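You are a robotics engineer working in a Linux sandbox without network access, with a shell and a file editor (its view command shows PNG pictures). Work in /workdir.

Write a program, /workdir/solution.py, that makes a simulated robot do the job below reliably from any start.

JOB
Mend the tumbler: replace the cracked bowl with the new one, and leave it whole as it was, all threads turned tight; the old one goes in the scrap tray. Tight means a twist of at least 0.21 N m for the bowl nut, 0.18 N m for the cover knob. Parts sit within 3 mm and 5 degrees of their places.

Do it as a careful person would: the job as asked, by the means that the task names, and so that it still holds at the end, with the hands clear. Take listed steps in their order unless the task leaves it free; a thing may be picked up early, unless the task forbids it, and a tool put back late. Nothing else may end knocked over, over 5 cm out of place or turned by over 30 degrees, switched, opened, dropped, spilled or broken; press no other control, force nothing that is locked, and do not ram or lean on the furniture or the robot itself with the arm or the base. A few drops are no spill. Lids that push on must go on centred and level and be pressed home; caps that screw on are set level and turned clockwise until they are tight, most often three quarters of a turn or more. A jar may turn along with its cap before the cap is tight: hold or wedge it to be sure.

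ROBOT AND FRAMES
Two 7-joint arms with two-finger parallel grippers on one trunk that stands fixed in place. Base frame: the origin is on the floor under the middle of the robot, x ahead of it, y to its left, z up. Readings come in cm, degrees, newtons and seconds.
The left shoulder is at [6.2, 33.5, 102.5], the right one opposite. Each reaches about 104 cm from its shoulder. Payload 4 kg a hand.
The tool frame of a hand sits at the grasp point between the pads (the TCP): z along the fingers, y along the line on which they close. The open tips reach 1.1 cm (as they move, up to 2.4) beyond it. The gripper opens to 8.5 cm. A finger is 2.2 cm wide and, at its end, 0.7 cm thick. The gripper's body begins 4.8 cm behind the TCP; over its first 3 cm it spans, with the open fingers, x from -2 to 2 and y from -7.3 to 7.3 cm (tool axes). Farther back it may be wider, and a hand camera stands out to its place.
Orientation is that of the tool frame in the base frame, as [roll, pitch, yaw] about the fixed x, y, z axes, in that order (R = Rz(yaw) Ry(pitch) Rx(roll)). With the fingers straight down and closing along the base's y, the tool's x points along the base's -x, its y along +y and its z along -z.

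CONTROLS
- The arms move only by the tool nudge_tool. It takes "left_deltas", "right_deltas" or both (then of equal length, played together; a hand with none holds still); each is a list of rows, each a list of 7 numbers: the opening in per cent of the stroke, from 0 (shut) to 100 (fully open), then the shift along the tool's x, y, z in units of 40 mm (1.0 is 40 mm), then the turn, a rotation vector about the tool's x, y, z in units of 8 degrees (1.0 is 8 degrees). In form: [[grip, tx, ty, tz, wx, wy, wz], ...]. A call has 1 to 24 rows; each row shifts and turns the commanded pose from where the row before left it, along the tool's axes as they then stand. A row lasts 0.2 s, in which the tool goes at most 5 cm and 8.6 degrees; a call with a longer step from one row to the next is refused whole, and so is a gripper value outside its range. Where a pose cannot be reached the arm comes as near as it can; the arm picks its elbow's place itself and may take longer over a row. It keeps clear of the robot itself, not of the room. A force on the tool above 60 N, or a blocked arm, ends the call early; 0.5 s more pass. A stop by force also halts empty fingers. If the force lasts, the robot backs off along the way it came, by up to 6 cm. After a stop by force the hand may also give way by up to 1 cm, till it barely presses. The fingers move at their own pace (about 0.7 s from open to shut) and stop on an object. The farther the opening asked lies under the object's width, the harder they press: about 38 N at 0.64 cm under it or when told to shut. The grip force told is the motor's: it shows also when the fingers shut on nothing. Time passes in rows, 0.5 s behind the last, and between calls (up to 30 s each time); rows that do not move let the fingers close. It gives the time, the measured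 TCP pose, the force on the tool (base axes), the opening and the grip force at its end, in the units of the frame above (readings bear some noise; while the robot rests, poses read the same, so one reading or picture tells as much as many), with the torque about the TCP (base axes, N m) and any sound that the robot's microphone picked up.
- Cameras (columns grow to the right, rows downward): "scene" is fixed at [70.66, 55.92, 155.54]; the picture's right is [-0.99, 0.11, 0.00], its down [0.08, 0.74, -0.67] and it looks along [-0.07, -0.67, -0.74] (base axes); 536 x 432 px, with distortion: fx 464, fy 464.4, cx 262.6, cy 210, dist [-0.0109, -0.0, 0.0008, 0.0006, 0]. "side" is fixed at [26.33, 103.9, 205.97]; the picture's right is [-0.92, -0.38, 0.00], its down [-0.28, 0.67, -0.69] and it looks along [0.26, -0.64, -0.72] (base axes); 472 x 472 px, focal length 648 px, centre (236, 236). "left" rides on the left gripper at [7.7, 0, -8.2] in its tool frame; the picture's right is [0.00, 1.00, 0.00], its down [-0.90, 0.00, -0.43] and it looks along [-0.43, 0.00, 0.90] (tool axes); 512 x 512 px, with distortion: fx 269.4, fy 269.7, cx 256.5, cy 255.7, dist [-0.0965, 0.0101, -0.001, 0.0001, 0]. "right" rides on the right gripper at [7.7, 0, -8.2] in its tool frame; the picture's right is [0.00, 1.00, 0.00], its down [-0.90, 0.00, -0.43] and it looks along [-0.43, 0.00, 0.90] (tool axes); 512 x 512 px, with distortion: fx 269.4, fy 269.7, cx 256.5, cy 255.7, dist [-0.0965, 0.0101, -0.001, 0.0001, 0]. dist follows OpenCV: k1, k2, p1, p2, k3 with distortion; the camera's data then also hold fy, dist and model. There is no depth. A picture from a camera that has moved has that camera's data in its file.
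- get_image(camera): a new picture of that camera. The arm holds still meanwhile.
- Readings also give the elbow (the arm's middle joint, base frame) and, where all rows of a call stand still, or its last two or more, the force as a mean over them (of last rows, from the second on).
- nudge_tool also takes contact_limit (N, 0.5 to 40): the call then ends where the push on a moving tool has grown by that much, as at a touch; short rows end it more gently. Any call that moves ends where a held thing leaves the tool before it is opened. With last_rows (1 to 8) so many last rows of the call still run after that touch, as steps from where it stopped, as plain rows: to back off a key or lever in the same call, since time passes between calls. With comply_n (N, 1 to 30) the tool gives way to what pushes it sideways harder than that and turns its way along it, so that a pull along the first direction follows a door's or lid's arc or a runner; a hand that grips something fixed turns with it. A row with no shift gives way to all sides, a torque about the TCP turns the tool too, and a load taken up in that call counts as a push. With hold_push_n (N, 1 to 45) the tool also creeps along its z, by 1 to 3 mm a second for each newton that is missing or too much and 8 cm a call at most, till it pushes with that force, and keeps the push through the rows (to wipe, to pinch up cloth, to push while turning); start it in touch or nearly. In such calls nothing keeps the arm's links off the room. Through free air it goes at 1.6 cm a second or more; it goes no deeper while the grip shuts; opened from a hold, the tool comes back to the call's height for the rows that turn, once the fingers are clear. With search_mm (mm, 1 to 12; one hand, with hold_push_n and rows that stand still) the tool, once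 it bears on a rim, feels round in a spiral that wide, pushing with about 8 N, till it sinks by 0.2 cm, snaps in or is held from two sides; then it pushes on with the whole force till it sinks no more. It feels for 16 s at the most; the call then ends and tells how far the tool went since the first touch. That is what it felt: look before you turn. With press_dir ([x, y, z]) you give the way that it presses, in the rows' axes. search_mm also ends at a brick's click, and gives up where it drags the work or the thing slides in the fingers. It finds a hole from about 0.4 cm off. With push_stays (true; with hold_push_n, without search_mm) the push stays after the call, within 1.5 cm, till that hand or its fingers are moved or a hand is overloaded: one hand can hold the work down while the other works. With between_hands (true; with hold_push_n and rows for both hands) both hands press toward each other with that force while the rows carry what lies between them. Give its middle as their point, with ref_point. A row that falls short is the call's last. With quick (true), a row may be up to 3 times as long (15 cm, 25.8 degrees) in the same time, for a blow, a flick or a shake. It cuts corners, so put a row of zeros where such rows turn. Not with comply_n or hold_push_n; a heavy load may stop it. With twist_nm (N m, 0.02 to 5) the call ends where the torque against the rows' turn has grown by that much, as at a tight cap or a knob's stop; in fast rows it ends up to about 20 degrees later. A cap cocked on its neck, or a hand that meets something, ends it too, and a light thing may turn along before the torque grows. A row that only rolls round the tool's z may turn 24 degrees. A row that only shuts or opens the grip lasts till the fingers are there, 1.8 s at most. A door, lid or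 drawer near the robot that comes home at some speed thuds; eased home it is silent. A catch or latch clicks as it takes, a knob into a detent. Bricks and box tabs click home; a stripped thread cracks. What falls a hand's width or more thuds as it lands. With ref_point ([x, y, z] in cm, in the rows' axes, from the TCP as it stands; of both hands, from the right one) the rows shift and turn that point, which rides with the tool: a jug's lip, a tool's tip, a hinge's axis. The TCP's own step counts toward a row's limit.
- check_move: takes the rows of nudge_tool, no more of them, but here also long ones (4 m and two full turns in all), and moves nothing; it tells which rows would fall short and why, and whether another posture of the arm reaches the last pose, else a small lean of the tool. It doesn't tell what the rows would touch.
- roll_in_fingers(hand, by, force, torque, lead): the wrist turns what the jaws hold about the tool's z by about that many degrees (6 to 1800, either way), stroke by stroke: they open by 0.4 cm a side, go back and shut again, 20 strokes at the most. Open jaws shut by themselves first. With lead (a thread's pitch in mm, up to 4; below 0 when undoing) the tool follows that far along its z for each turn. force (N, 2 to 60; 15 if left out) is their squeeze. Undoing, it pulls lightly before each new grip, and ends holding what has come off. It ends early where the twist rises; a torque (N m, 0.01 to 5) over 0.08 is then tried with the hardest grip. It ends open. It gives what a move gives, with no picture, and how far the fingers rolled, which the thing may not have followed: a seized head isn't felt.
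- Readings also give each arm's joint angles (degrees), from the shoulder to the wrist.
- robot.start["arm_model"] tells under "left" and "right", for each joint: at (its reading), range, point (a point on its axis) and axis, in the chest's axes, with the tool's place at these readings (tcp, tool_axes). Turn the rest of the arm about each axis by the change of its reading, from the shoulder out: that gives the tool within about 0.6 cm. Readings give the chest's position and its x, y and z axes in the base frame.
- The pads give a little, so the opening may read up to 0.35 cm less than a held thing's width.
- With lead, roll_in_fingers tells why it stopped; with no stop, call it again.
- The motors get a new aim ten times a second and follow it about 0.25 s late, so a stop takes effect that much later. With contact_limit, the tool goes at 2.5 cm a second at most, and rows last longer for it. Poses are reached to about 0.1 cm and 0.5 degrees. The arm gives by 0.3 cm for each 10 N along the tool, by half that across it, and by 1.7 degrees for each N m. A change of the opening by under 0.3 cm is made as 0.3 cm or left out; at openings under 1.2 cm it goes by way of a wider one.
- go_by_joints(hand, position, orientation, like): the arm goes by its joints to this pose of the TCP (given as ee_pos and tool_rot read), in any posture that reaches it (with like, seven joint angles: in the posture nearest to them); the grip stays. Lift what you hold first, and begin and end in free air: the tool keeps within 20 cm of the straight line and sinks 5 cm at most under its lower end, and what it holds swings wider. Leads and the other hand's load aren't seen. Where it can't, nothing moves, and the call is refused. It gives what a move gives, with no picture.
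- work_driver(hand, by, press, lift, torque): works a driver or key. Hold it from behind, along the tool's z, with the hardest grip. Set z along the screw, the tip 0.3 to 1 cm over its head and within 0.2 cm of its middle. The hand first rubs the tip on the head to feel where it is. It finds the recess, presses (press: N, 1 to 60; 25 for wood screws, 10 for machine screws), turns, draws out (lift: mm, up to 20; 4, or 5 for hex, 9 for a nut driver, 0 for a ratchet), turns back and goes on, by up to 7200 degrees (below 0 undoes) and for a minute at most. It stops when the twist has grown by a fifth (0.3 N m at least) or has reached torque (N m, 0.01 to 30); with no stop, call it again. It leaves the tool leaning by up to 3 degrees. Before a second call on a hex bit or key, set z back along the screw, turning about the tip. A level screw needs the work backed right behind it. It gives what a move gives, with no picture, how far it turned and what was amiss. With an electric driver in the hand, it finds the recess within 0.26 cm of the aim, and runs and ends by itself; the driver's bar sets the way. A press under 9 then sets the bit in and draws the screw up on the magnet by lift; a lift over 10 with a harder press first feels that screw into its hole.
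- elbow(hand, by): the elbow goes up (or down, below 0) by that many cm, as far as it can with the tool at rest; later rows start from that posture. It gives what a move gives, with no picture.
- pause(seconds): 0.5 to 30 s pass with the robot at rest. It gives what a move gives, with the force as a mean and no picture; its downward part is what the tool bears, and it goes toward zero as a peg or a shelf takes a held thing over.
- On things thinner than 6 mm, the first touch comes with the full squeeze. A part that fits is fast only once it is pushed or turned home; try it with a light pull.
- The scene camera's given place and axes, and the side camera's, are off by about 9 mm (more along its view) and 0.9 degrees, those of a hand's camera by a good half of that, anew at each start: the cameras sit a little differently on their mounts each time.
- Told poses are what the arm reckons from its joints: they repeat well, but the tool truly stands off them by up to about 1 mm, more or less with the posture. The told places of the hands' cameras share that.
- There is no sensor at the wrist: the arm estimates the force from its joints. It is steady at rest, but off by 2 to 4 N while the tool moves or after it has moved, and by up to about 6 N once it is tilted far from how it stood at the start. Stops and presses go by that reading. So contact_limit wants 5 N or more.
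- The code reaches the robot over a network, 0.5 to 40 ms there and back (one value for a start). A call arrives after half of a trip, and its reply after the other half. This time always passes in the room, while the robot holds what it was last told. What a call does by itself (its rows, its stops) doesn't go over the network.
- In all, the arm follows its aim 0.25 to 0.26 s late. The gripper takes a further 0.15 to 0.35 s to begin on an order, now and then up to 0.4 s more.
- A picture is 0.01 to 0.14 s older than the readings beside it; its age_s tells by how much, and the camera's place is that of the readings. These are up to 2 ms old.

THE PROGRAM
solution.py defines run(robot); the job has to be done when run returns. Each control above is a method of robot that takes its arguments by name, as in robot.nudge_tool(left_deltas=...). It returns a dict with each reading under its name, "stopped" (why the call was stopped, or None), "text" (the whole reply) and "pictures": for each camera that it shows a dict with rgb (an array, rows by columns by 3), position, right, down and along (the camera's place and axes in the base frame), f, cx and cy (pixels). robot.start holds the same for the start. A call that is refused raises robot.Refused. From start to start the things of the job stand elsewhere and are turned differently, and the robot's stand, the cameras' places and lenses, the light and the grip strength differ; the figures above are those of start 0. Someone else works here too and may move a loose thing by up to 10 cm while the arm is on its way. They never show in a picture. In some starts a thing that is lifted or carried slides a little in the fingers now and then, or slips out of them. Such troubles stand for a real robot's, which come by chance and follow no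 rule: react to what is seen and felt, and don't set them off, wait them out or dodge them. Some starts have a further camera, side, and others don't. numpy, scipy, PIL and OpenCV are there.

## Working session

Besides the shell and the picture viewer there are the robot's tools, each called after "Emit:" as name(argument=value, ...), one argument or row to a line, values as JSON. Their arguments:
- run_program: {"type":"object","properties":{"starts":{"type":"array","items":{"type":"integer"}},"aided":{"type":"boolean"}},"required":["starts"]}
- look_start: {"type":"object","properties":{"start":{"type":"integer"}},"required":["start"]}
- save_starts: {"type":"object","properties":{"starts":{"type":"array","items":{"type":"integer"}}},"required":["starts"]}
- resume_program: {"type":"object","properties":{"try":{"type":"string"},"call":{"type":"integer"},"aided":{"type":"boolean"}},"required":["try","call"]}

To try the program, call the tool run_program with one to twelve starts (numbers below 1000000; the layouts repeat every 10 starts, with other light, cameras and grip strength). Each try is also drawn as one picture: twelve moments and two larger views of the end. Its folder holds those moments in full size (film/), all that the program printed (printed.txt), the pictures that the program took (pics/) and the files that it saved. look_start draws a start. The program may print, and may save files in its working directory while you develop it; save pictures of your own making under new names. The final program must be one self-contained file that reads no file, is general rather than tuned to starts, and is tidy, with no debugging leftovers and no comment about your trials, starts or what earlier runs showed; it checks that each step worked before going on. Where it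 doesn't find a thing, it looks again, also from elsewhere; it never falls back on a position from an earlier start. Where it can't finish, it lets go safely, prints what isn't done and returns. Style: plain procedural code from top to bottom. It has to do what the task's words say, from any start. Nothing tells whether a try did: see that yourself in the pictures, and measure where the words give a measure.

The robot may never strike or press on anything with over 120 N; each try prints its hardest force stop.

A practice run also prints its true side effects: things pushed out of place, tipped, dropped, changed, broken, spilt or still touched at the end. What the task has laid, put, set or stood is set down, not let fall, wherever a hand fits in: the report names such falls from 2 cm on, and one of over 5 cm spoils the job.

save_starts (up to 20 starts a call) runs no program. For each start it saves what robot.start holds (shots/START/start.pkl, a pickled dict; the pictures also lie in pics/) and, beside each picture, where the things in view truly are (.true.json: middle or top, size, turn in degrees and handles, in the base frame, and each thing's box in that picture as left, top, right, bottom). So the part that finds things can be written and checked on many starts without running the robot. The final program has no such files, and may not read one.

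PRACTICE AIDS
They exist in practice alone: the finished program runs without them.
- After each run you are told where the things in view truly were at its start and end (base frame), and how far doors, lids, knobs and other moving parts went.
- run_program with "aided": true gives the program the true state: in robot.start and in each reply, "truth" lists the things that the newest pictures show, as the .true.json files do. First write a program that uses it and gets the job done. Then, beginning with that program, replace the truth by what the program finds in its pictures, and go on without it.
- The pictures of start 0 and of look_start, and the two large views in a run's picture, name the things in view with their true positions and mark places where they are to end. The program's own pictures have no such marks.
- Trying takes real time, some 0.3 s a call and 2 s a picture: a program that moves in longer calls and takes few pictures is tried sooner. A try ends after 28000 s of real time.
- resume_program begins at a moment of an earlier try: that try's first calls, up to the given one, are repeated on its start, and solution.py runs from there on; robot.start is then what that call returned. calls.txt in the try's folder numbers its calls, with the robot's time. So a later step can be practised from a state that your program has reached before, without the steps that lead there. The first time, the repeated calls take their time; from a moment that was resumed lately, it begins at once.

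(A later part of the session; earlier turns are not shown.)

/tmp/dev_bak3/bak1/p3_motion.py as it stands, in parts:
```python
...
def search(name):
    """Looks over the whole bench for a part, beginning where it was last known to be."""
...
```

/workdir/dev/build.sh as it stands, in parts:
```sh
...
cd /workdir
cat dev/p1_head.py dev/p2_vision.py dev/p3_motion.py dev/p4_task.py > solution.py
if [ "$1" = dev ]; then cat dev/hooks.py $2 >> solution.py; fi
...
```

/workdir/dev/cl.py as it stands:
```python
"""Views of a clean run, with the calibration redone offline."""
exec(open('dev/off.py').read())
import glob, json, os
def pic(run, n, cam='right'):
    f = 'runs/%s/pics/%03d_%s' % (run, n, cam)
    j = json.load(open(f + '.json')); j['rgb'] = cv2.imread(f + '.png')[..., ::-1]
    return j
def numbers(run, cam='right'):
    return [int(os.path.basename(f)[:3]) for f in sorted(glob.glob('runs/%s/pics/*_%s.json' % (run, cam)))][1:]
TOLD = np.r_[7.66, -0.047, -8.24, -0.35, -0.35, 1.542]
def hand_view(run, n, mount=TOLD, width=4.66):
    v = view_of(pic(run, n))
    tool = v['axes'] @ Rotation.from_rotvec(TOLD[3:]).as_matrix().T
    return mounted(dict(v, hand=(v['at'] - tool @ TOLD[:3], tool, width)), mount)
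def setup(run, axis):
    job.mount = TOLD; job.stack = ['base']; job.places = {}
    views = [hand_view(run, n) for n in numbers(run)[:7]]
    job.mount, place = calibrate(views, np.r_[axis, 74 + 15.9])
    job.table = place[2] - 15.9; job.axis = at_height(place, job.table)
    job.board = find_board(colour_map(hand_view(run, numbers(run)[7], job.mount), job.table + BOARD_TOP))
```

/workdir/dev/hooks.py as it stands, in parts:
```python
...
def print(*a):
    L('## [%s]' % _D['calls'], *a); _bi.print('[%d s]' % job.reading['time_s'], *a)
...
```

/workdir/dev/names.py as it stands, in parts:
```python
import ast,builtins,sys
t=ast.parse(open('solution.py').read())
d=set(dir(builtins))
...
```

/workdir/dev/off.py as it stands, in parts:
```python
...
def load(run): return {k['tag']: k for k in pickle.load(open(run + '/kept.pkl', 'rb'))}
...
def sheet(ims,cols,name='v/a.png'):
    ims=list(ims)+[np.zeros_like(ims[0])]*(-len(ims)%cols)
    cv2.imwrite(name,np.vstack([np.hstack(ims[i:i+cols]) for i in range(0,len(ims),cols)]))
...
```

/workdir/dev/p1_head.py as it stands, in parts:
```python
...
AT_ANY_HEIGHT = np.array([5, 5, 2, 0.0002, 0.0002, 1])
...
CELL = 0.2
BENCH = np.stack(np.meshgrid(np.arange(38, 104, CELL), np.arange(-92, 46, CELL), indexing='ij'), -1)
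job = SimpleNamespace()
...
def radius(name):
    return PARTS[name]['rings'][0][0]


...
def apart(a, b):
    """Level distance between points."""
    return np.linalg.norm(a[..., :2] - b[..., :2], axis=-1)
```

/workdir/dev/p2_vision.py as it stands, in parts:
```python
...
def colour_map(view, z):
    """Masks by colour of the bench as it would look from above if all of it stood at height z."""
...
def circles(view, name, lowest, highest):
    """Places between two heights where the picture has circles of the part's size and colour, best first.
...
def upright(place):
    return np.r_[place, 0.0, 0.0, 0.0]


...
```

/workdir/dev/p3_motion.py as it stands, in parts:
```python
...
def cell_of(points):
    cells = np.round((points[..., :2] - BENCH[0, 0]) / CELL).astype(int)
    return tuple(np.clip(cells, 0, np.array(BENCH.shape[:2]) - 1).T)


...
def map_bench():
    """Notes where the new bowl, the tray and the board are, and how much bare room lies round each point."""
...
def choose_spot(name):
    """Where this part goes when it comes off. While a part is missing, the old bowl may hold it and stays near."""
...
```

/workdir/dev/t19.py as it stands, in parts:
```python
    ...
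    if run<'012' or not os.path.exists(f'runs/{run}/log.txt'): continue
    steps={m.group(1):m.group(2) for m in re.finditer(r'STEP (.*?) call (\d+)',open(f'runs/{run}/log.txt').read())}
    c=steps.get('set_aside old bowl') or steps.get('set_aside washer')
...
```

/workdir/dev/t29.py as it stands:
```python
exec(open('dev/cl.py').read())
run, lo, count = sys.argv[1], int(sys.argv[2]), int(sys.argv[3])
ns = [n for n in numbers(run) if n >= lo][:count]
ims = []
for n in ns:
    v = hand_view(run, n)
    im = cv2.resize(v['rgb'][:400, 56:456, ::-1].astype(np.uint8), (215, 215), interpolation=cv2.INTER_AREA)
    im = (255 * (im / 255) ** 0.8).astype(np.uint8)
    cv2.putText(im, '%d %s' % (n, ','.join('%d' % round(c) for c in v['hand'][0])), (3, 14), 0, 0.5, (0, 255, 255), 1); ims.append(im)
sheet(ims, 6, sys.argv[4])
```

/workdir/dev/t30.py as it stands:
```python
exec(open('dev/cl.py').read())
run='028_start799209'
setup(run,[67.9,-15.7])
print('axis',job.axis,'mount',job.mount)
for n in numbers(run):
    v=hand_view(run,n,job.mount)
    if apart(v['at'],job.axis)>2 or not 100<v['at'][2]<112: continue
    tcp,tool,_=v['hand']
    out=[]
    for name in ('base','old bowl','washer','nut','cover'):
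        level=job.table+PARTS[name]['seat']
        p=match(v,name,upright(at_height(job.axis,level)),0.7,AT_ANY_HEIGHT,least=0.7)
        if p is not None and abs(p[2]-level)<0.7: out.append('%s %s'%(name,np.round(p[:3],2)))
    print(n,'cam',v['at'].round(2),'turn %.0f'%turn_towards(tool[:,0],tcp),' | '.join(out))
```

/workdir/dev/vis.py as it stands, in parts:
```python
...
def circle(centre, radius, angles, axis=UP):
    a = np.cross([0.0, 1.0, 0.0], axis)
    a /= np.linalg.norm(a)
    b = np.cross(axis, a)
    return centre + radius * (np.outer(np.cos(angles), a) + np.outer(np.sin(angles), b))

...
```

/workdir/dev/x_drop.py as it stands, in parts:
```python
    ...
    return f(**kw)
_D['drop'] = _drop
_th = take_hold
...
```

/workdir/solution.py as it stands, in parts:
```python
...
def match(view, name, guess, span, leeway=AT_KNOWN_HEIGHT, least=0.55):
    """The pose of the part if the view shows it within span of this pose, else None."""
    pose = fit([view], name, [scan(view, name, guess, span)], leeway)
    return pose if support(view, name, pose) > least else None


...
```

```bash
cd /workdir && cat runs/030_start799209/printed.txt | cut -c1-260 | head -40
```

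```text
time_s: 870.6
left_ee_pos: [38.02, 35.91, 113.98]
left_tool_rot: [-179.9, 31.8, 144.9]
left_wrist_force: [1.3, -1.1, 1.8]
left_wrist_torque: [0.17, 0.35, 0.05]
left_width: 8.53
left_grasp_force: 0.1
left_joint angles: [-74.4, 62.1, -145.6, 107.4, 52.3, 95.3, 155.2]
left_elbow: [14.29, 69.12, 122.48]
right_ee_pos: [68.15, -15.55, 94.0]
right_tool_rot: [179.9, 0.4, 15.8]
right_wrist_force: [1.1, 2.4, -0.1]
right_wrist_torque: [-0.41, 0.35, 0.06]
right_width: 2.96
right_grasp_force: 40.5
right_joint angles: [15.3, 52.7, -1.1, 42.8, 1.0, 84.9, -0.3]
right_elbow: [38.4, -24.7, 128.0]
right joints allow a turn about the tool's z of: [190.0, -190.0]
chest position: [-0.02, -0.01, 102.48]
chest axes: [[1.0, 0.0, 0.0], [0.0, 1.0, 0.0], [0.0, 0.0, 1.0]]
stopped in row 15 (right hand): the force on the tool changed by as much as was asked; the commanded pose now lies on the row's line, as far along as the tool got
start 870.6 [68.15, -15.55, 94.0] [179.9, 0.4, 15.8] F [1.1, 2.4, -0.1] T [-0.41, 0.35, 0.06] w 2.96 stopped in row 15 (right hand): the force on the tool changed by as much as was asked; the commanded pose now lies on the row's line, as far along as the tool 
    {'name': 'vibratory tumbler base', 'centre': [68.0, -15.7, 84.3], 'size': [14.0, 14.0, 20.6], 'yaw': -123.0, 'tilt': 0, 'foot_top_z': [74.0, 94.6]}
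    {'name': 'new bowl', 'centre': [68.0, -15.8, 87.0], 'size': [15.3, 15.3, 7.0], 'yaw': -107.0, 'tilt': 0, 'foot_top_z': [83.5, 90.5]}
    {'name': 'spacer washer', 'centre': [68.0, -15.7, 89.5], 'size': [3.0, 3.0, 0.9], 'yaw': -128.0, 'tilt': 0, 'foot_top_z': [89.1, 90.0]}
    {'name': 'bowl nut', 'centre': [68.0, -15.5, 92.0], 'size': [3.0, 3.0, 1.4], 'yaw': -64.0, 'tilt': 1, 'foot_top_z': [91.3, 92.8]}
pause 872.2 [68.16, -15.55, 94.0] [179.9, 0.4, 15.7] F [1.1, 2.7, -0.2] T [-0.4, 0.34, 0.06] w 2.96 None
down 6 873.4 [68.15, -15.56, 94.0] [179.9, 0.4, 15.7] F [1.2, 2.5, -0.1] T [-0.45, 0.39, 0.13] w 2.96 stopped in row 3 (right hand): the force on the tool changed by as much as was asked; the commanded pose now lies on the row's line, as far along as the tool 
pause 874.9 [68.15, -15.56, 94.0] [179.8, 0.4, 15.7] F [1.3, 2.5, -0.3] T [-0.45, 0.38, 0.12] w 2.96 None
    {'name': 'vibratory tumbler base', 'centre': [68.0, -15.7, 84.3], 'size': [14.0, 14.0, 20.6], 'yaw': -123.0, 'tilt': 0, 'foot_top_z': [74.0, 94.6]}
    {'name': 'new bowl', 'centre': [68.0, -15.8, 87.0], 'size': [15.3, 15.3, 7.0], 'yaw': -107.0, 'tilt': 0, 'foot_top_z': [83.5, 90.5]}
    {'name': 'spacer washer', 'centre': [68.0, -15.7, 89.5], 'size': [3.0, 3.0, 0.9], 'yaw': -128.0, 'tilt': 0, 'foot_top_z': [89.1, 90.0]}
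    {'name': 'bowl nut', 'centre': [68.0, -15.5, 92.0], 'size': [3.0, 3.0, 1.4], 'yaw': -64.0, 'tilt': 1, 'foot_top_z': [91.3, 92.8]}
down 6 876.2 [68.14, -15.56, 94.0] [179.9, 0.4, 15.8] F [1.3, 2.6, 0.5] T [-0.52, 0.39, 0.16] w 2.96 stopped in row 3 (right hand): the force on the tool changed by as much as was asked; the commanded pose now lies on the row's line, as far along as the tool g
pause 877.7 [68.15, -15.55, 94.0] [179.9, 0.4, 15.7] F [1.4, 2.9, 0.2] T [-0.53, 0.39, 0.16] w 2.96 None
    {'name': 'vibratory tumbler base', 'centre': [68.0, -15.7, 84.3], 'size': [14.0, 14.0, 20.6], 'yaw': -123.0, 'tilt': 0, 'foot_top_z': [74.0, 94.6]}
    {'name': 'new bowl', 'centre': [68.0, -15.8, 87.0], 'size': [15.3, 15.3, 7.0], 'yaw': -107.0, 'tilt': 0, 'foot_top_z': [83.5, 90.5]}
    {'name': 'spacer washer', 'centre': [68.0, -15.7, 89.5], 'size': [3.0, 3.0, 0.9], 'yaw': -128.0, 'tilt': 0, 'foot_top_z': [89.1, 90.0]}
    {'name': 'bowl nut', 'centre': [68.0, -15.5, 92.0], 'size': [3.0, 3.0, 1.4], 'yaw': -64.0, 'tilt': 1, 'foot_top_z': [91.3, 92.8]}
down 10 879.2 [68.15, -15.55, 94.0] [179.8, 0.1, 15.7] F [1.5, 2.6, 0.6] T [-0.52, 0.35, 0.15] w 2.96 stopped in row 4 (right hand): the force on the tool changed by as much as was asked; the commanded pose now lies on the row's line, as far along as the tool 
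```

```bash
cd /workdir && sed -i "1a exec(open('dev/p3_motion.py').read())" dev/t30.py && python3 dev/t30.py
```

```text
axis [ 67.935 -15.818  74.176] mount [ 7.52  -0.122 -8.108 -0.349 -0.346  1.54 ]
15 cam [ 67.46 -14.43 108.25] turn 49 cover [ 67.93 -15.83  90.12]
30 cam [ 67.86 -15.72 106.49] turn 0 cover [ 67.93 -15.82  90.11]
102 cam [ 68.   -15.77 106.52] turn 0 cover [ 67.97 -15.84  90.11]
124 cam [ 67.93 -15.8  106.53] turn 0 old bowl [ 67.95 -15.81  83.68] | nut [ 67.94 -15.8   90.12] | cover [ 67.95 -15.81  89.82]
183 cam [ 67.79 -15.83 107.91] turn 45 old bowl [ 67.95 -15.82  83.68] | nut [ 67.94 -15.8   90.57] | cover [ 67.95 -15.82  89.82]
212 cam [ 67.89 -15.71 106.47] turn -0 old bowl [ 67.97 -15.8   83.69] | washer [ 67.96 -15.8   89.86] | cover [ 67.97 -15.8   89.83]
231 cam [ 67.98 -15.76 106.49] turn -0 old bowl [ 67.96 -15.82  83.67] | washer [ 67.94 -15.84  89.41] | cover [ 67.95 -15.82  89.81]
260 cam [ 67.87 -15.85 106.46] turn -0 base [ 67.97 -15.84  73.98]
281 cam [ 67.88 -15.77 106.44] turn 0 old bowl [ 68.06 -15.79  83.67] | washer [ 68.04 -15.83  89.33] | cover [ 68.07 -15.78  89.82]
285 cam [ 67.88 -15.75 106.47] turn 0 old bowl [ 68.04 -15.78  83.67] | washer [ 68.02 -15.82  89.32] | cover [ 68.05 -15.77  89.82]
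307 cam [ 67.85 -15.79 106.39] turn 0 old bowl [ 68.14 -15.8   83.67] | washer [ 67.87 -15.82  89.48] | cover [ 68.03 -15.79  89.81]
311 cam [ 67.81 -15.84 106.42] turn 1 old bowl [ 68.16 -15.76  83.64] | washer [ 67.86 -15.78  89.44] | cover [ 68.03 -15.76  89.78]
325 cam [ 68.19 -15.65 106.56] turn 45 old bowl [ 68.02 -15.8   83.67] | washer [ 67.85 -15.81  89.47] | cover [ 68.02 -15.8   89.81]
406 cam [ 68.33 -15.71 106.35] turn -45 old bowl [ 68.05 -15.85  83.7 ] | washer [ 68.   -15.86  89.47] | cover [ 68.05 -15.85  89.84]
428 cam [ 68.15 -15.9  106.45] turn 87 old bowl [ 68.02 -15.92  83.69] | washer [ 67.96 -15.93  89.49] | cover [ 68.02 -15.91  89.83]
496 cam [ 68.33 -15.8  106.46] turn -87 old bowl [ 68.07 -15.88  83.66] | washer [ 68.02 -15.89  89.47] | cover [ 68.07 -15.88  89.81]
565 cam [ 68.03 -15.79 106.46] turn 0 old bowl [ 68.05 -15.84  83.67] | washer [ 68.   -15.85  89.59] | cover [ 68.06 -15.84  89.81]
665 cam [ 68.18 -15.81 106.46] turn 1 
667 cam [ 69.19 -15.26 106.42] turn 1 
671 cam [ 69.09 -15.23 106.44] turn 1 
693 cam [ 69.16 -15.18 106.53] turn -0 
698 cam [ 69.07 -15.13 106.48] turn -0 
772 cam [ 69.12 -15.2  106.54] turn 1 
```

```bash
cd /workdir && cat > dev/t31.py <<'EOF'
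import glob,re,os
for f in sorted(glob.glob('runs/*/log.txt')):
    L=open(f).read().split('\n'); run=f.split('/')[1]
    src=open(f.replace('log.txt','solution.py')).read() if os.path.exists(f.replace('log.txt','solution.py')) else ''
    forced="_D['drop'] =" in src or "_D['drop']=" in src
    for i,l in enumerate(L):
        m=re.search(r'the (\w+( bowl)?) slipped',l)
        if not m or not l.startswith('##'): continue
        calls=[x for x in L[:i] if re.match(r'   \. \d+ n ',x)][-2:]
        ps=[re.search(r' p(\[.*?\])',x).group(1) for x in calls]
        ts=[re.search(r' t(\d+) ',x).group(1) for x in calls]
        ax=[x for x in L[:i] if x.startswith('STEP')][-1]
        name=m.group(1)
        nxt=next((x for x in L[i:i+400] if ('TRI '+name) in x and 'None' not in x),'')
        print(run,'F' if forced else ' ',name,ps,ts,re.search(r'STEP (.*?) call',ax).group(1),re.search(r'axis (\[.*?\]|None)',ax).group(1)[:16],'->',nxt.strip()[4:60])
EOF
python3 dev/t31.py | sed 's/  */ /g' | cut -c1-210
```

```text
009_start22 cover ['[64.83, -31.09, 100.49]', '[66.12, -14.53, 100.61]'] ['3301', '3302'] put_on cover [ 66.435 -14.555 -> 
011_start22 new bowl ['[73.09, -40.16, 88.89]', '[65.03, -48.02, 96.84]'] ['56', '58'] _carry new bowl [ 66.443 -14.567 -> 
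011_start30 new bowl ['[62.27, -35.07, 88.79]', '[62.25, -35.11, 83.23]'] ['161', '164'] _carry new bowl [ 68.388 -13.701 -> 
011_start33 new bowl ['[58.47, -40.03, 80.83]', '[58.62, -40.07, 88.56]'] ['78', '81'] _carry new bowl [ 69.839 -11.185 -> 
012_start22 nut ['[66.47, -14.6, 98.31]', '[64.15, -27.12, 98.29]'] ['360', '361'] set_aside nut [ 66.442 -14.573 -> nut [ 66.441 -14.488 88.663 -0. 0. 0. ] su
012_start33 washer ['[54.17, -67.04, 86.08]', '[54.15, -67.04, 82.1]'] ['435', '437'] set_aside washer [ 69.834 -11.189 -> washer [ 69.855 -11.149 88.457 0. 0. 0. ]
013_start36 F knob ['[61.99, -68.89, 85.85]', '[61.93, -68.92, 84.45]'] ['231', '233'] set_aside knob [ 68.321 -15.944 -> knob [ 62.504 -68.851 73.959 0. -0. 0.825] s
013_start36 F cover ['[68.12, -16.04, 95.01]', '[68.04, -16.02, 98.4]'] ['298', '302'] set_aside cover [ 68.321 -15.944 -> cover [ 68.374 -15.975 89.938 0.006 -0.003 0. ] 
013_start36 F nut ['[67.05, -69.11, 86.07]', '[67.05, -69.06, 84.06]'] ['476', '479'] set_aside nut [ 68.321 -15.944 -> nut [ 68.38 -15.912 88.567 0. 0. 0. ] su
013_start36 F washer ['[67.14, -68.9, 85.97]', '[67.03, -69.02, 79.5]'] ['556', '561'] set_aside washer [ 68.321 -15.944 -> washer [ 68.434 -15.872 88.461 0. 0. 0. ]
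013_start36 F old bowl ['[67.64, -16.17, 89.33]', '[67.69, -16.12, 92.31]'] ['633', '636'] set_aside old bowl [ 68.321 -15.944 -> old bowl [ 68.612 -16.008 83.397 -0.048 0.022 0. 
013_start36 F new bowl ['[67.57, -16.09, 96.87]', '[67.6, -16.11, 95.71]'] ['729', '732'] put_on new bowl [ 68.321 -15.944 -> new bowl [ 68.624 -15.756 83.474 -0.062 -0.008 0. 
013_start36 F washer ['[62.06, -0.19, 98.28]', '[68.28, -15.93, 98.3]'] ['839', '843'] put_on washer [ 68.363 -15.901 -> washer [ 68.353 -15.87 88.427 0. 0. 0. ]
013_start37 F cover ['[61.32, -4.42, 100.78]', '[65.31, -14.7, 100.72]'] ['196', '198'] set_aside cover [61.489 -4.34 7 -> 
013_start38 F knob ['[67.33, -29.15, 98.27]', '[65.4, -43.45, 93.85]'] ['216', '218'] set_aside knob [ 69.489 -13.246 -> 
013_start39 F knob ['[66.1, -32.09, 98.12]', '[61.95, -68.98, 85.86]'] ['167', '172'] set_aside knob [ 67.912 -15.729 -> knob [ 55.895 -73.352 73.725 0. 0. 2.223] s
013_start39 F cover ['[71.62, -34.96, 88.58]', '[71.59, -34.95, 87.15]'] ['245', '247'] set_aside cover [ 67.912 -15.729 -> cover [ 71.981 -34.954 74.995 0.007 0.002 0. ] 
013_start39 F nut ['[61.96, -34.93, 85.95]', '[61.93, -34.99, 84.51]'] ['476', '478'] set_aside nut [ 67.912 -15.729 -> nut [ 67.88 -15.722 88.639 0. 0. 0. ] su
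013_start39 F washer ['[60.99, -33.04, 85.84]', '[61.02, -32.98, 80.28]'] ['544', '549'] set_aside washer [ 67.912 -15.729 -> washer [ 67.988 -15.675 88.476 0. 0. 0. ]
013_start39 F old bowl ['[67.31, -15.84, 89.43]', '[67.3, -15.81, 94.36]'] ['606', '610'] set_aside old bowl [ 67.912 -15.729 -> old bowl [ 67.88 -15.684 83.492 0.002 0.009 0. 
013_start39 F new bowl ['[67.36, -15.83, 102.66]', '[67.34, -15.85, 100.66]'] ['697', '701'] put_on new bowl [ 67.912 -15.729 -> new bowl [ 67.874 -15.75 83.465 -0.003 0.006 0. 
013_start39 F washer ['[67.98, -15.7, 98.18]', '[67.94, -15.75, 97.37]'] ['808', '810'] put_on washer [ 67.88 -15.739 -> washer [ 67.939 -15.615 89.124 0. -0. 0. ]
013_start39 F nut ['[69.67, -31.98, 77.49]', '[69.72, -32.01, 84.49]'] ['915', '920'] put_on nut [ 67.88 -15.739 -> nut [ 67.854 -15.735 88.61 0. 0. 0. ] su
013_start39 F nut ['[62.09, -39.15, 77.46]', '[61.96, -39.15, 86.0]'] ['993', '994'] put_on nut [ 67.88 -15.739 -> nut [ 67.907 -15.748 88.692 0. 0. 0. ] su
013_start39 F cover ['[73.79, -65.14, 88.7]', '[72.15, -51.3, 93.68]'] ['1210', '1213'] put_on cover [ 67.908 -15.756 -> cover [ 72.815 -54.473 75.009 0.012 0.005 0. ] 
013_start39 F knob ['[64.95, -69.07, 86.16]', '[64.94, -36.03, 86.22]'] ['1306', '1310'] put_on knob [ 67.908 -15.756 -> knob [ 66.122 -44.271 74.869 0. 0. 3.381] s
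017_start30 F knob ['[68.41, -13.8, 98.16]', '[71.3, -30.23, 98.07]'] ['164', '168'] set_aside knob [ 68.391 -13.713 -> knob [ 77.682 -24.629 73.648 0. 0. 0.705] s
017_start30 F cover ['[68.21, -13.75, 100.72]', '[68.97, -24.65, 100.74]'] ['379', '381'] set_aside cover [ 68.391 -13.713 -> cover [ 68.572 -18.385 90.275 0.035 -0.644 0. ] 
017_start30 F nut ['[57.3, -65.96, 85.99]', '[57.25, -66.04, 84.14]'] ['569', '571'] set_aside nut [ 68.391 -13.713 -> nut [ 68.365 -13.691 88.437 -0. 0. 0. ] su
017_start30 F washer ['[68.29, -13.63, 98.16]', '[65.38, -27.0, 98.11]'] ['638', '642'] set_aside washer [ 68.391 -13.713 -> washer [ 68.449 -13.667 88.486 0. 0. 0. ]
017_start31 F knob ['[70.28, -12.03, 98.22]', '[71.91, -28.78, 98.23]'] ['213', '217'] set_aside knob [ 70.272 -12.045 -> knob [ 70.375 -12.083 91.643 -0. 0. 3.689] s
017_start31 F cover ['[70.1, -12.09, 95.06]', '[70.01, -12.1, 97.52]'] ['274', '278'] set_aside cover [ 70.272 -12.045 -> cover [ 70.254 -12.106 89.902 0.007 0.005 0. ] 
017_start31 F nut ['[70.2, -12.12, 98.19]', '[71.91, -28.62, 98.23]'] ['444', '448'] set_aside nut [ 70.272 -12.045 -> nut [ 70.278 -12.093 88.374 0. 0. 0. ] su
017_start31 F washer ['[70.33, -12.0, 98.22]', '[58.73, -19.85, 98.19]'] ['507', '510'] set_aside washer [ 70.272 -12.045 -> washer [ 70.328 -12.128 88.385 0. 0. 0. ]
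017_start31 F old bowl ['[69.59, -12.25, 102.8]', '[69.78, -3.87, 102.75]'] ['642', '644'] set_aside old bowl [ 70.272 -12.045 -> 
017_start34 F knob ['[62.06, -6.52, 98.3]', '[69.41, -21.68, 98.31]'] ['200', '203'] set_aside knob [62.059 -6.522 7 -> knob [62.033 -6.531 92.338 0. 0. 3.27 ] sup 0.6
017_start34 F cover ['[71.94, -44.87, 88.66]', '[71.88, -44.88, 84.34]'] ['282', '286'] set_aside cover [62.059 -6.522 7 -> cover [ 72.05 -44.903 75.036 0.015 0.004 0. ] 
017_start34 F nut ['[62.05, -6.51, 93.56]', '[62.07, -6.53, 98.24]'] ['445', '449'] set_aside nut [62.059 -6.522 7 -> nut [62.069 -6.539 90.5 0. 0. 0. ] sup 0.90
017_start34 F washer ['[59.0, -59.98, 78.21]', '[59.05, -59.99, 77.35]'] ['535', '537'] set_aside washer [62.059 -6.522 7 -> washer [62.099 -6.522 88.55 0. 0. 0. ] sup 0
017_start34 F washer ['[58.94, -60.03, 76.72]', '[58.9, -59.99, 86.23]'] ['570', '571'] set_aside washer [62.059 -6.522 7 -> washer [62.128 -6.549 88.636 0. 0. 0. ] sup 0
017_start34 F old bowl ['[61.46, -6.74, 89.53]', '[61.44, -6.81, 96.96]'] ['639', '644'] set_aside old bowl [62.059 -6.522 7 -> old bowl [62.171 -6.519 83.585 -0.008 -0.013 0. ] sup
017_start34 F new bowl ['[61.59, -6.82, 102.52]', '[61.49, -6.78, 102.69]'] ['732', '734'] put_on new bowl [62.059 -6.522 7 -> new bowl [62.113 -6.467 83.563 0.005 -0.033 0. ] sup
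017_start34 F washer ['[64.11, -23.02, 98.49]', '[61.86, -6.65, 98.54]'] ['841', '844'] put_on washer [62.053 -6.545 7 -> washer [62.149 -6.466 88.617 0. 0. 0. ] sup 0
017_start35 F cover ['[67.82, -18.39, 95.01]', '[67.89, -18.41, 100.75]'] ['315', '319'] set_aside cover [ 68.048 -18.379 -> cover [ 68.063 -18.408 90.035 -0.001 0. 0. ] 
017_start35 F nut ['[68.04, -18.36, 98.31]', '[66.27, -32.32, 98.28]'] ['480', '482'] set_aside nut [ 68.048 -18.379 -> nut [ 68.047 -18.453 88.656 0. 0. 0. ] su
017_start35 F washer ['[68.12, -18.41, 98.14]', '[65.99, -35.15, 98.18]'] ['811', '814'] set_aside washer [ 68.048 -18.379 -> washer [ 68.084 -18.318 88.497 0. 0. 0. ]
021_start41 F knob ['[70.24, -12.12, 96.91]', '[67.17, -25.69, 98.23]'] ['170', '175'] set_aside knob [ 70.207 -12.136 -> knob [ 65.949 -14.843 93.911 -0. 0. 3.253] s
021_start41 F washer ['[69.83, -31.35, 98.34]', '[67.9, -23.08, 98.37]'] ['547', '550'] put_on washer [ 65.969 -14.825 -> washer [ 65.903 -14.801 88.499 0. 0. 0. ]
021_start41 F cover ['[68.12, -31.21, 100.44]', '[66.61, -20.25, 100.39]'] ['818', '821'] put_on cover [ 65.949 -14.861 -> cover [ 68.623 -32.417 77.024 0.005 0.014 0. ] 
021_start42 F nut ['[66.43, -14.63, 98.08]', '[65.24, -28.6, 98.03]'] ['345', '348'] set_aside nut [ 66.443 -14.554 -> nut [ 66.493 -14.503 88.667 0. -0. 0. ] su
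021_start42 F cover ['[76.11, -28.05, 100.63]', '[67.9, -16.77, 100.65]'] ['735', '738'] put_on cover [ 66.414 -14.569 -> cover [ 75.547 -26.651 76.13 0.018 -0.004 0. ] 
021_start43 F knob ['[69.81, -11.17, 98.33]', '[66.36, -27.16, 98.39]'] ['170', '173'] set_aside knob [ 69.833 -11.206 -> 
021_start43 F cover ['[74.73, -27.28, 100.8]', '[70.5, -13.89, 100.86]'] ['852', '854'] put_on cover [ 69.835 -11.2 -> cover [ 74.608 -32.474 77.173 -0.001 -0.012 0. ] 
021_start44 F washer ['[62.11, -6.48, 98.38]', '[61.23, -20.08, 98.28]'] ['368', '370'] set_aside washer [62.077 -6.504 7 -> washer [62.118 -6.467 88.567 0. 0. 0. ] sup 0
021_start44 F washer ['[60.27, -23.3, 98.57]', '[61.49, -12.16, 98.52]'] ['598', '601'] put_on washer [62.074 -6.523 7 -> washer [62.157 -6.474 88.478 0. 0. 0. ] sup 0
021_start44 F nut ['[60.78, -22.75, 98.26]', '[61.61, -11.99, 98.2]'] ['717', '720'] put_on nut [62.074 -6.523 7 -> nut [62.119 -6.537 88.758 0. 0. 0. ] sup 0.92
021_start44 F cover ['[66.3, -23.07, 100.79]', '[63.47, -12.02, 100.75]'] ['953', '956'] put_on cover [62.079 -6.506 7 -> cover [ 70.636 -28.551 77.353 -0.112 0.057 0. ] 
022_start50 old bowl ['[67.74, -13.78, 89.49]', '[67.76, -13.81, 96.55]'] ['405', '408'] set_aside old bowl [ 68.389 -13.614 -> old bowl [ 68.373 -13.613 83.53 -0.003 -0.016 0. 
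022_start50 knob ['[73.95, -45.97, 77.51]', '[74.01, -45.9, 86.31]'] ['776', '778'] put_on knob [ 68.399 -13.626 -> knob [ 78.697 -47.036 74.747 -0. 0. 3.082] s
029_start6518 nut ['[69.48, -13.21, 93.61]', '[69.45, -13.19, 95.9]'] ['346', '348'] set_aside nut [ 69.477 -13.204 -> nut [ 69.476 -13.176 90.595 0. 0. 0. ] su
029_start6518 knob ['[62.15, -67.79, 86.11]', '[67.26, -30.35, 98.0]'] ['779', '783'] put_on knob [ 69.487 -13.204 -> knob [ 66.984 -34.733 75.099 0. -0. 5.698] s
029_start6518 knob ['[67.05, -34.73, 77.5]', '[66.99, -34.75, 86.17]'] ['817', '819'] put_on knob [ 69.487 -13.204 -> knob [ 61.325 -35.196 74.856 0. -0. 1.466] s
```

```bash
cd /workdir && awk '$1>=330{printf "%s:%s%s ", $1,$2,($4=="nudge_tool"?"":($4=="get_image"?"P":"J"))} END{print ""}' runs/028_start744754/calls.txt | fold -w 200 | head -14; python3 dev/t29.py 028_start744754 400 48 v/a.png
```

```text
330:699.5 331:700.6 332:703.5 333:704.8 334:704.8P 335:706.9 336:706.9P 337:709.0 338:709.0P 339:710.6 340:714.0 341:714.7 342:714.7P 343:716.8 344:716.8P 345:717.8 346:718.5 347:722.2 348:723.3 349:7
23.3P 350:724.7 351:728.1 352:730.1 353:730.9 354:736.3 355:737.5 356:737.5P 357:738.9 358:740.8 359:742.6 360:742.6P 361:744.7 362:744.7P 363:750.0 364:750.0P 365:751.4 366:753.9 367:753.9P 368:755.6
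 369:758.1 370:758.2P 371:760.9 372:762.4 373:762.4P 374:763.7 375:764.3 376:765.4 377:766.1 378:768.8 379:771.2J 380:771.2P 381:774.3J 382:778.5 383:778.5P 384:780.0 385:780.0P 386:782.8 387:785.5 38
8:785.5P 389:790.4 390:790.4P 391:793.3 392:796.6 393:796.6P 394:799.0 395:799.8 396:802.0 397:803.4 398:805.8 399:807.5 400:809.2 401:812.7 402:816.4 403:818.4 404:819.5 405:820.8 406:823.6 407:823.7
P 408:830.3 409:833.0 410:835.5 411:836.6 412:838.9 413:839.8 414:840.5 415:844.0 416:847.7 417:850.1 418:851.4 419:852.7 420:855.9 421:855.9P 422:857.9 423:860.5 424:860.5P 425:863.4 426:864.7 427:86
6.5 428:869.3 429:870.4 430:871.1 431:873.4 432:876.1J 433:876.2P 434:878.5J 435:883.0 436:883.0P 437:884.4 438:884.4P 439:886.7 440:888.2 441:888.2P 442:892.5 443:892.5P 444:894.6 445:897.9 446:897.9
P 447:900.3 448:902.6 449:903.7 450:906.0 451:906.9 452:909.7 453:913.0 454:916.7 455:918.8 456:919.9 457:921.2 458:924.3 459:924.3P 460:929.7 461:932.2 462:932.2P 463:933.7 464:935.6 465:935.6P 466:9
41.6 467:941.6P 468:948.6 469:951.5 470:954.0 471:955.2 472:957.6 473:958.5 474:959.2 475:962.8 476:966.5 477:968.9 478:970.2 479:971.5 480:975.2 481:975.2P 482:977.5 483:980.2 484:980.2P 485:983.0 48
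6:984.3 487:986.2 488:988.3 489:991.8 490:994.3 491:995.4 492:996.5 493:998.6 494:1000.5 495:1000.6P 496:1002.4 497:1004.2 498:1004.2P 499:1006.4 500:1009.0 501:1009.0P 502:1011.7 503:1013.0 504:1013.
0P 505:1014.3 506:1016.1 507:1017.2 508:1018.9 509:1023.1J 510:1023.1P 511:1025.5J 512:1030.8 513:1030.8P 514:1032.3 515:1032.3P 516:1034.4 517:1036.1 518:1036.1P 519:1041.5 520:1041.5P 521:1047.0 522
:1047.0P 523:1053.4 524:1053.4P 525:1059.3 526:1059.3P 527:1065.7 528:1065.7P 529:1074.4 530:1074.4P 531:1083.2 532:1083.2P 533:1092.5 534:1094.4 535:1095.1 536:1095.8 537:1096.5 538:1096.5P 539:1107.
3 540:1108.0 541:1108.0P 542:1116.5 543:1119.0J 544:1119.0P 545:1121.4J 546:1126.0 547:1126.0P 548:1128.2 549:1128.2P 550:1130.4 551:1130.4P 552:1136.2 553:1136.2P 554:1142.7 555:1142.7P 556:1149.3 55
7:1149.3P 558:1156.0 559:1156.0P 560:1162.6 561:1162.6P 562:1170.8 563:1170.8P 564:1181.0 565:1181.0P 566:1190.9 567:1192.0 568:1193.0 569:1194.0 570:1197.5 571:1199.8J 572:1199.8P 573:1202.9J 574:120
6.7 575:1206.7P 576:1208.2 577:1208.2P 578:1210.2 579:1211.7 580:1211.7P 581:1217.9 582:1217.9P 583:1223.4 584:1223.4P 585:1230.1 586:1230.1P 587:1237.2 588:1237.2P 589:1244.0 590:1244.0P 591:1252.8 5
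```

View /workdir/v/a.png

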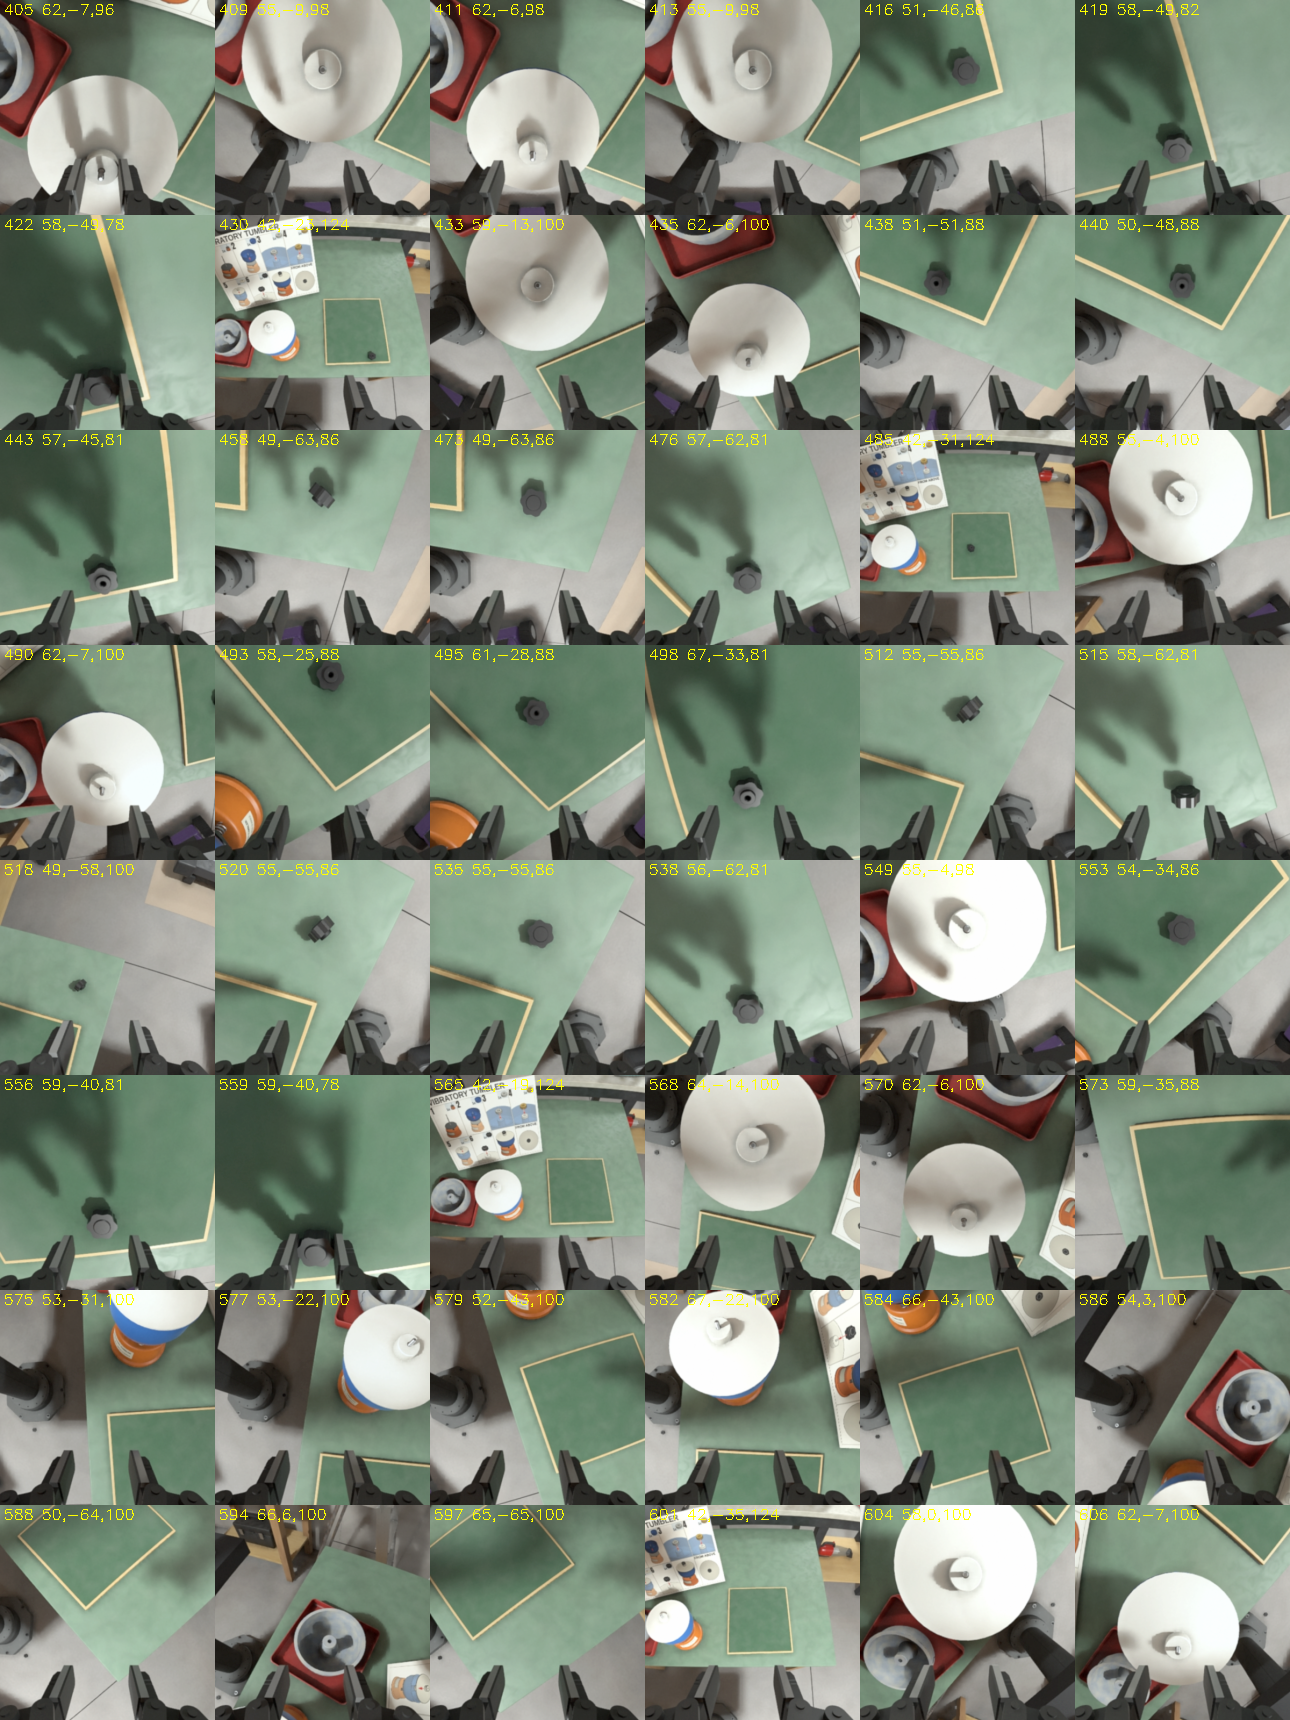

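```bash
cd /workdir && rm -rf dev/bak5 && mkdir dev/bak5 && cp dev/p[1-4]_*.py dev/bak5/ && cat > dev/t32.py <<'EOF'
"""Offline: the spots chosen in each layout, drawn on the bench map."""
exec(open('dev/cl.py').read())
exec(open('dev/p3_motion.py').read()); exec(open('dev/p4_task.py').read())
runs=sys.argv[2:]
ims=[]
for run in runs:
    cache='dev/cache_%s.pkl'%run
    job.attempt=0; job.obstacles=[]; job.held=None; job.fallen=None; job.tilt=0
    if not os.path.exists(cache):
        job.mount=TOLD; job.stack=['base']; job.places={}
        v=hand_view(run,numbers(run)[0]); level=74+15.9
        p=[match(v,'cover',upright(c),1.0,AT_ANY_HEIGHT) for c in circles(v,'cover',level,level)]
        p=[x for x in p if x is not None][0]
        setup(run,p[:2])
        pickle.dump((job.mount,job.table,job.axis),open(cache,'wb'))
    job.mount,job.table,job.axis=pickle.load(open(cache,'rb'))
    job.board=None; job.places={}; job.stack=['base','old bowl','washer','nut','cover','knob']
    view=hand_view(run,numbers(run)[7],job.mount)
    withdraw=lambda:None; survey=lambda:view
    map_bench()
    im=colour_map(view,job.table)['picture'][...,::-1].clip(0,255).astype(np.uint8).copy()
    px=lambda p:tuple(int(c) for c in cell_of(np.asarray(p))[::-1])
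    out=[]
    for name in ('knob','cover','nut','washer'):
        t=time.time(); s=choose_spot(name); job.places[name]=s; job.stack.remove(name)
        cv2.circle(im,px(s),int(radius(name)/CELL),{'knob':(0,0,0),'cover':(255,255,255),'nut':(0,200,255),'washer':(200,200,200)}[name],-1)
        out.append('%s %s'%(name,s[:2].round(0)))
        if name!='cover':
            cv2.line(im,px(s),px(job.axis),(0,0,255),1)
            job.room=np.minimum(job.room,np.maximum(apart(BENCH,s)-1.5,0))
    cv2.circle(im,px(job.places['new bowl']),int(7.8/CELL),(255,255,0),1)
    cv2.circle(im,px(job.axis),int(7.8/CELL),(255,0,255),1)
    im=cv2.resize(im[::-1,::-1].copy(),None,fx=0.72,fy=0.72,interpolation=cv2.INTER_AREA)
    cv2.putText(im,run,(3,14),0,0.5,(0,255,255),1); ims.append(im)
    print(run,job.axis[:2].round(0),*out)
sheet(ims,3,sys.argv[1])
EOF
R=$(ls runs | grep ^024_); python3 dev/t32.py v/a.png $R
```

```text
024_start1063 [ 70. -11.] knob [ 72. -47.] cover [ 76. -31.] nut [ 59. -60.] washer [ 54. -67.]
024_start10952 [ 66. -15.] knob [ 61. -34.] cover [ 63. -53.] nut [ 61. -67.] washer [ 60. -41.]
024_start21064 [62. -7.] knob [ 73. -30.] cover [ 72. -45.] nut [ 59. -49.] washer [ 59. -60.]
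024_start2174 [62. -7.] knob [ 73. -29.] cover [ 72. -45.] nut [ 59. -48.] washer [ 59. -60.]
024_start32177 [62. -4.] knob [ 57. -25.] cover [ 72. -26.] nut [ 57. -58.] washer [ 67. -58.]
024_start3285 [ 68. -18.] knob [56. -4.] cover [ 71. -40.] nut [ 60. -73.] washer [55.  3.]
024_start4396 [ 68. -16.] knob [ 62. -69.] cover [ 80. -40.] nut [ 56. -30.] washer [ 56. -73.]
024_start5407 [61. -4.] knob [ 56. -25.] cover [ 71. -26.] nut [ 56. -58.] washer [ 76. -39.]
024_start6518 [ 69. -13.] knob [ 62. -69.] cover [ 65. -53.] nut [ 61. -40.] washer [ 56. -26.]
024_start7629 [ 68. -16.] knob [ 62. -69.] cover [ 72. -35.] nut [ 60. -32.] washer [56.  9.]
024_start8730 [ 68. -14.] knob [ 74. -46.] cover [ 60. -53.] nut [ 56. -67.] washer [ 52. -25.]
024_start9841 [ 70. -12.] knob [ 74. -51.] cover [ 69. -36.] nut [ 56. -33.] washer [ 55. -24.]
```

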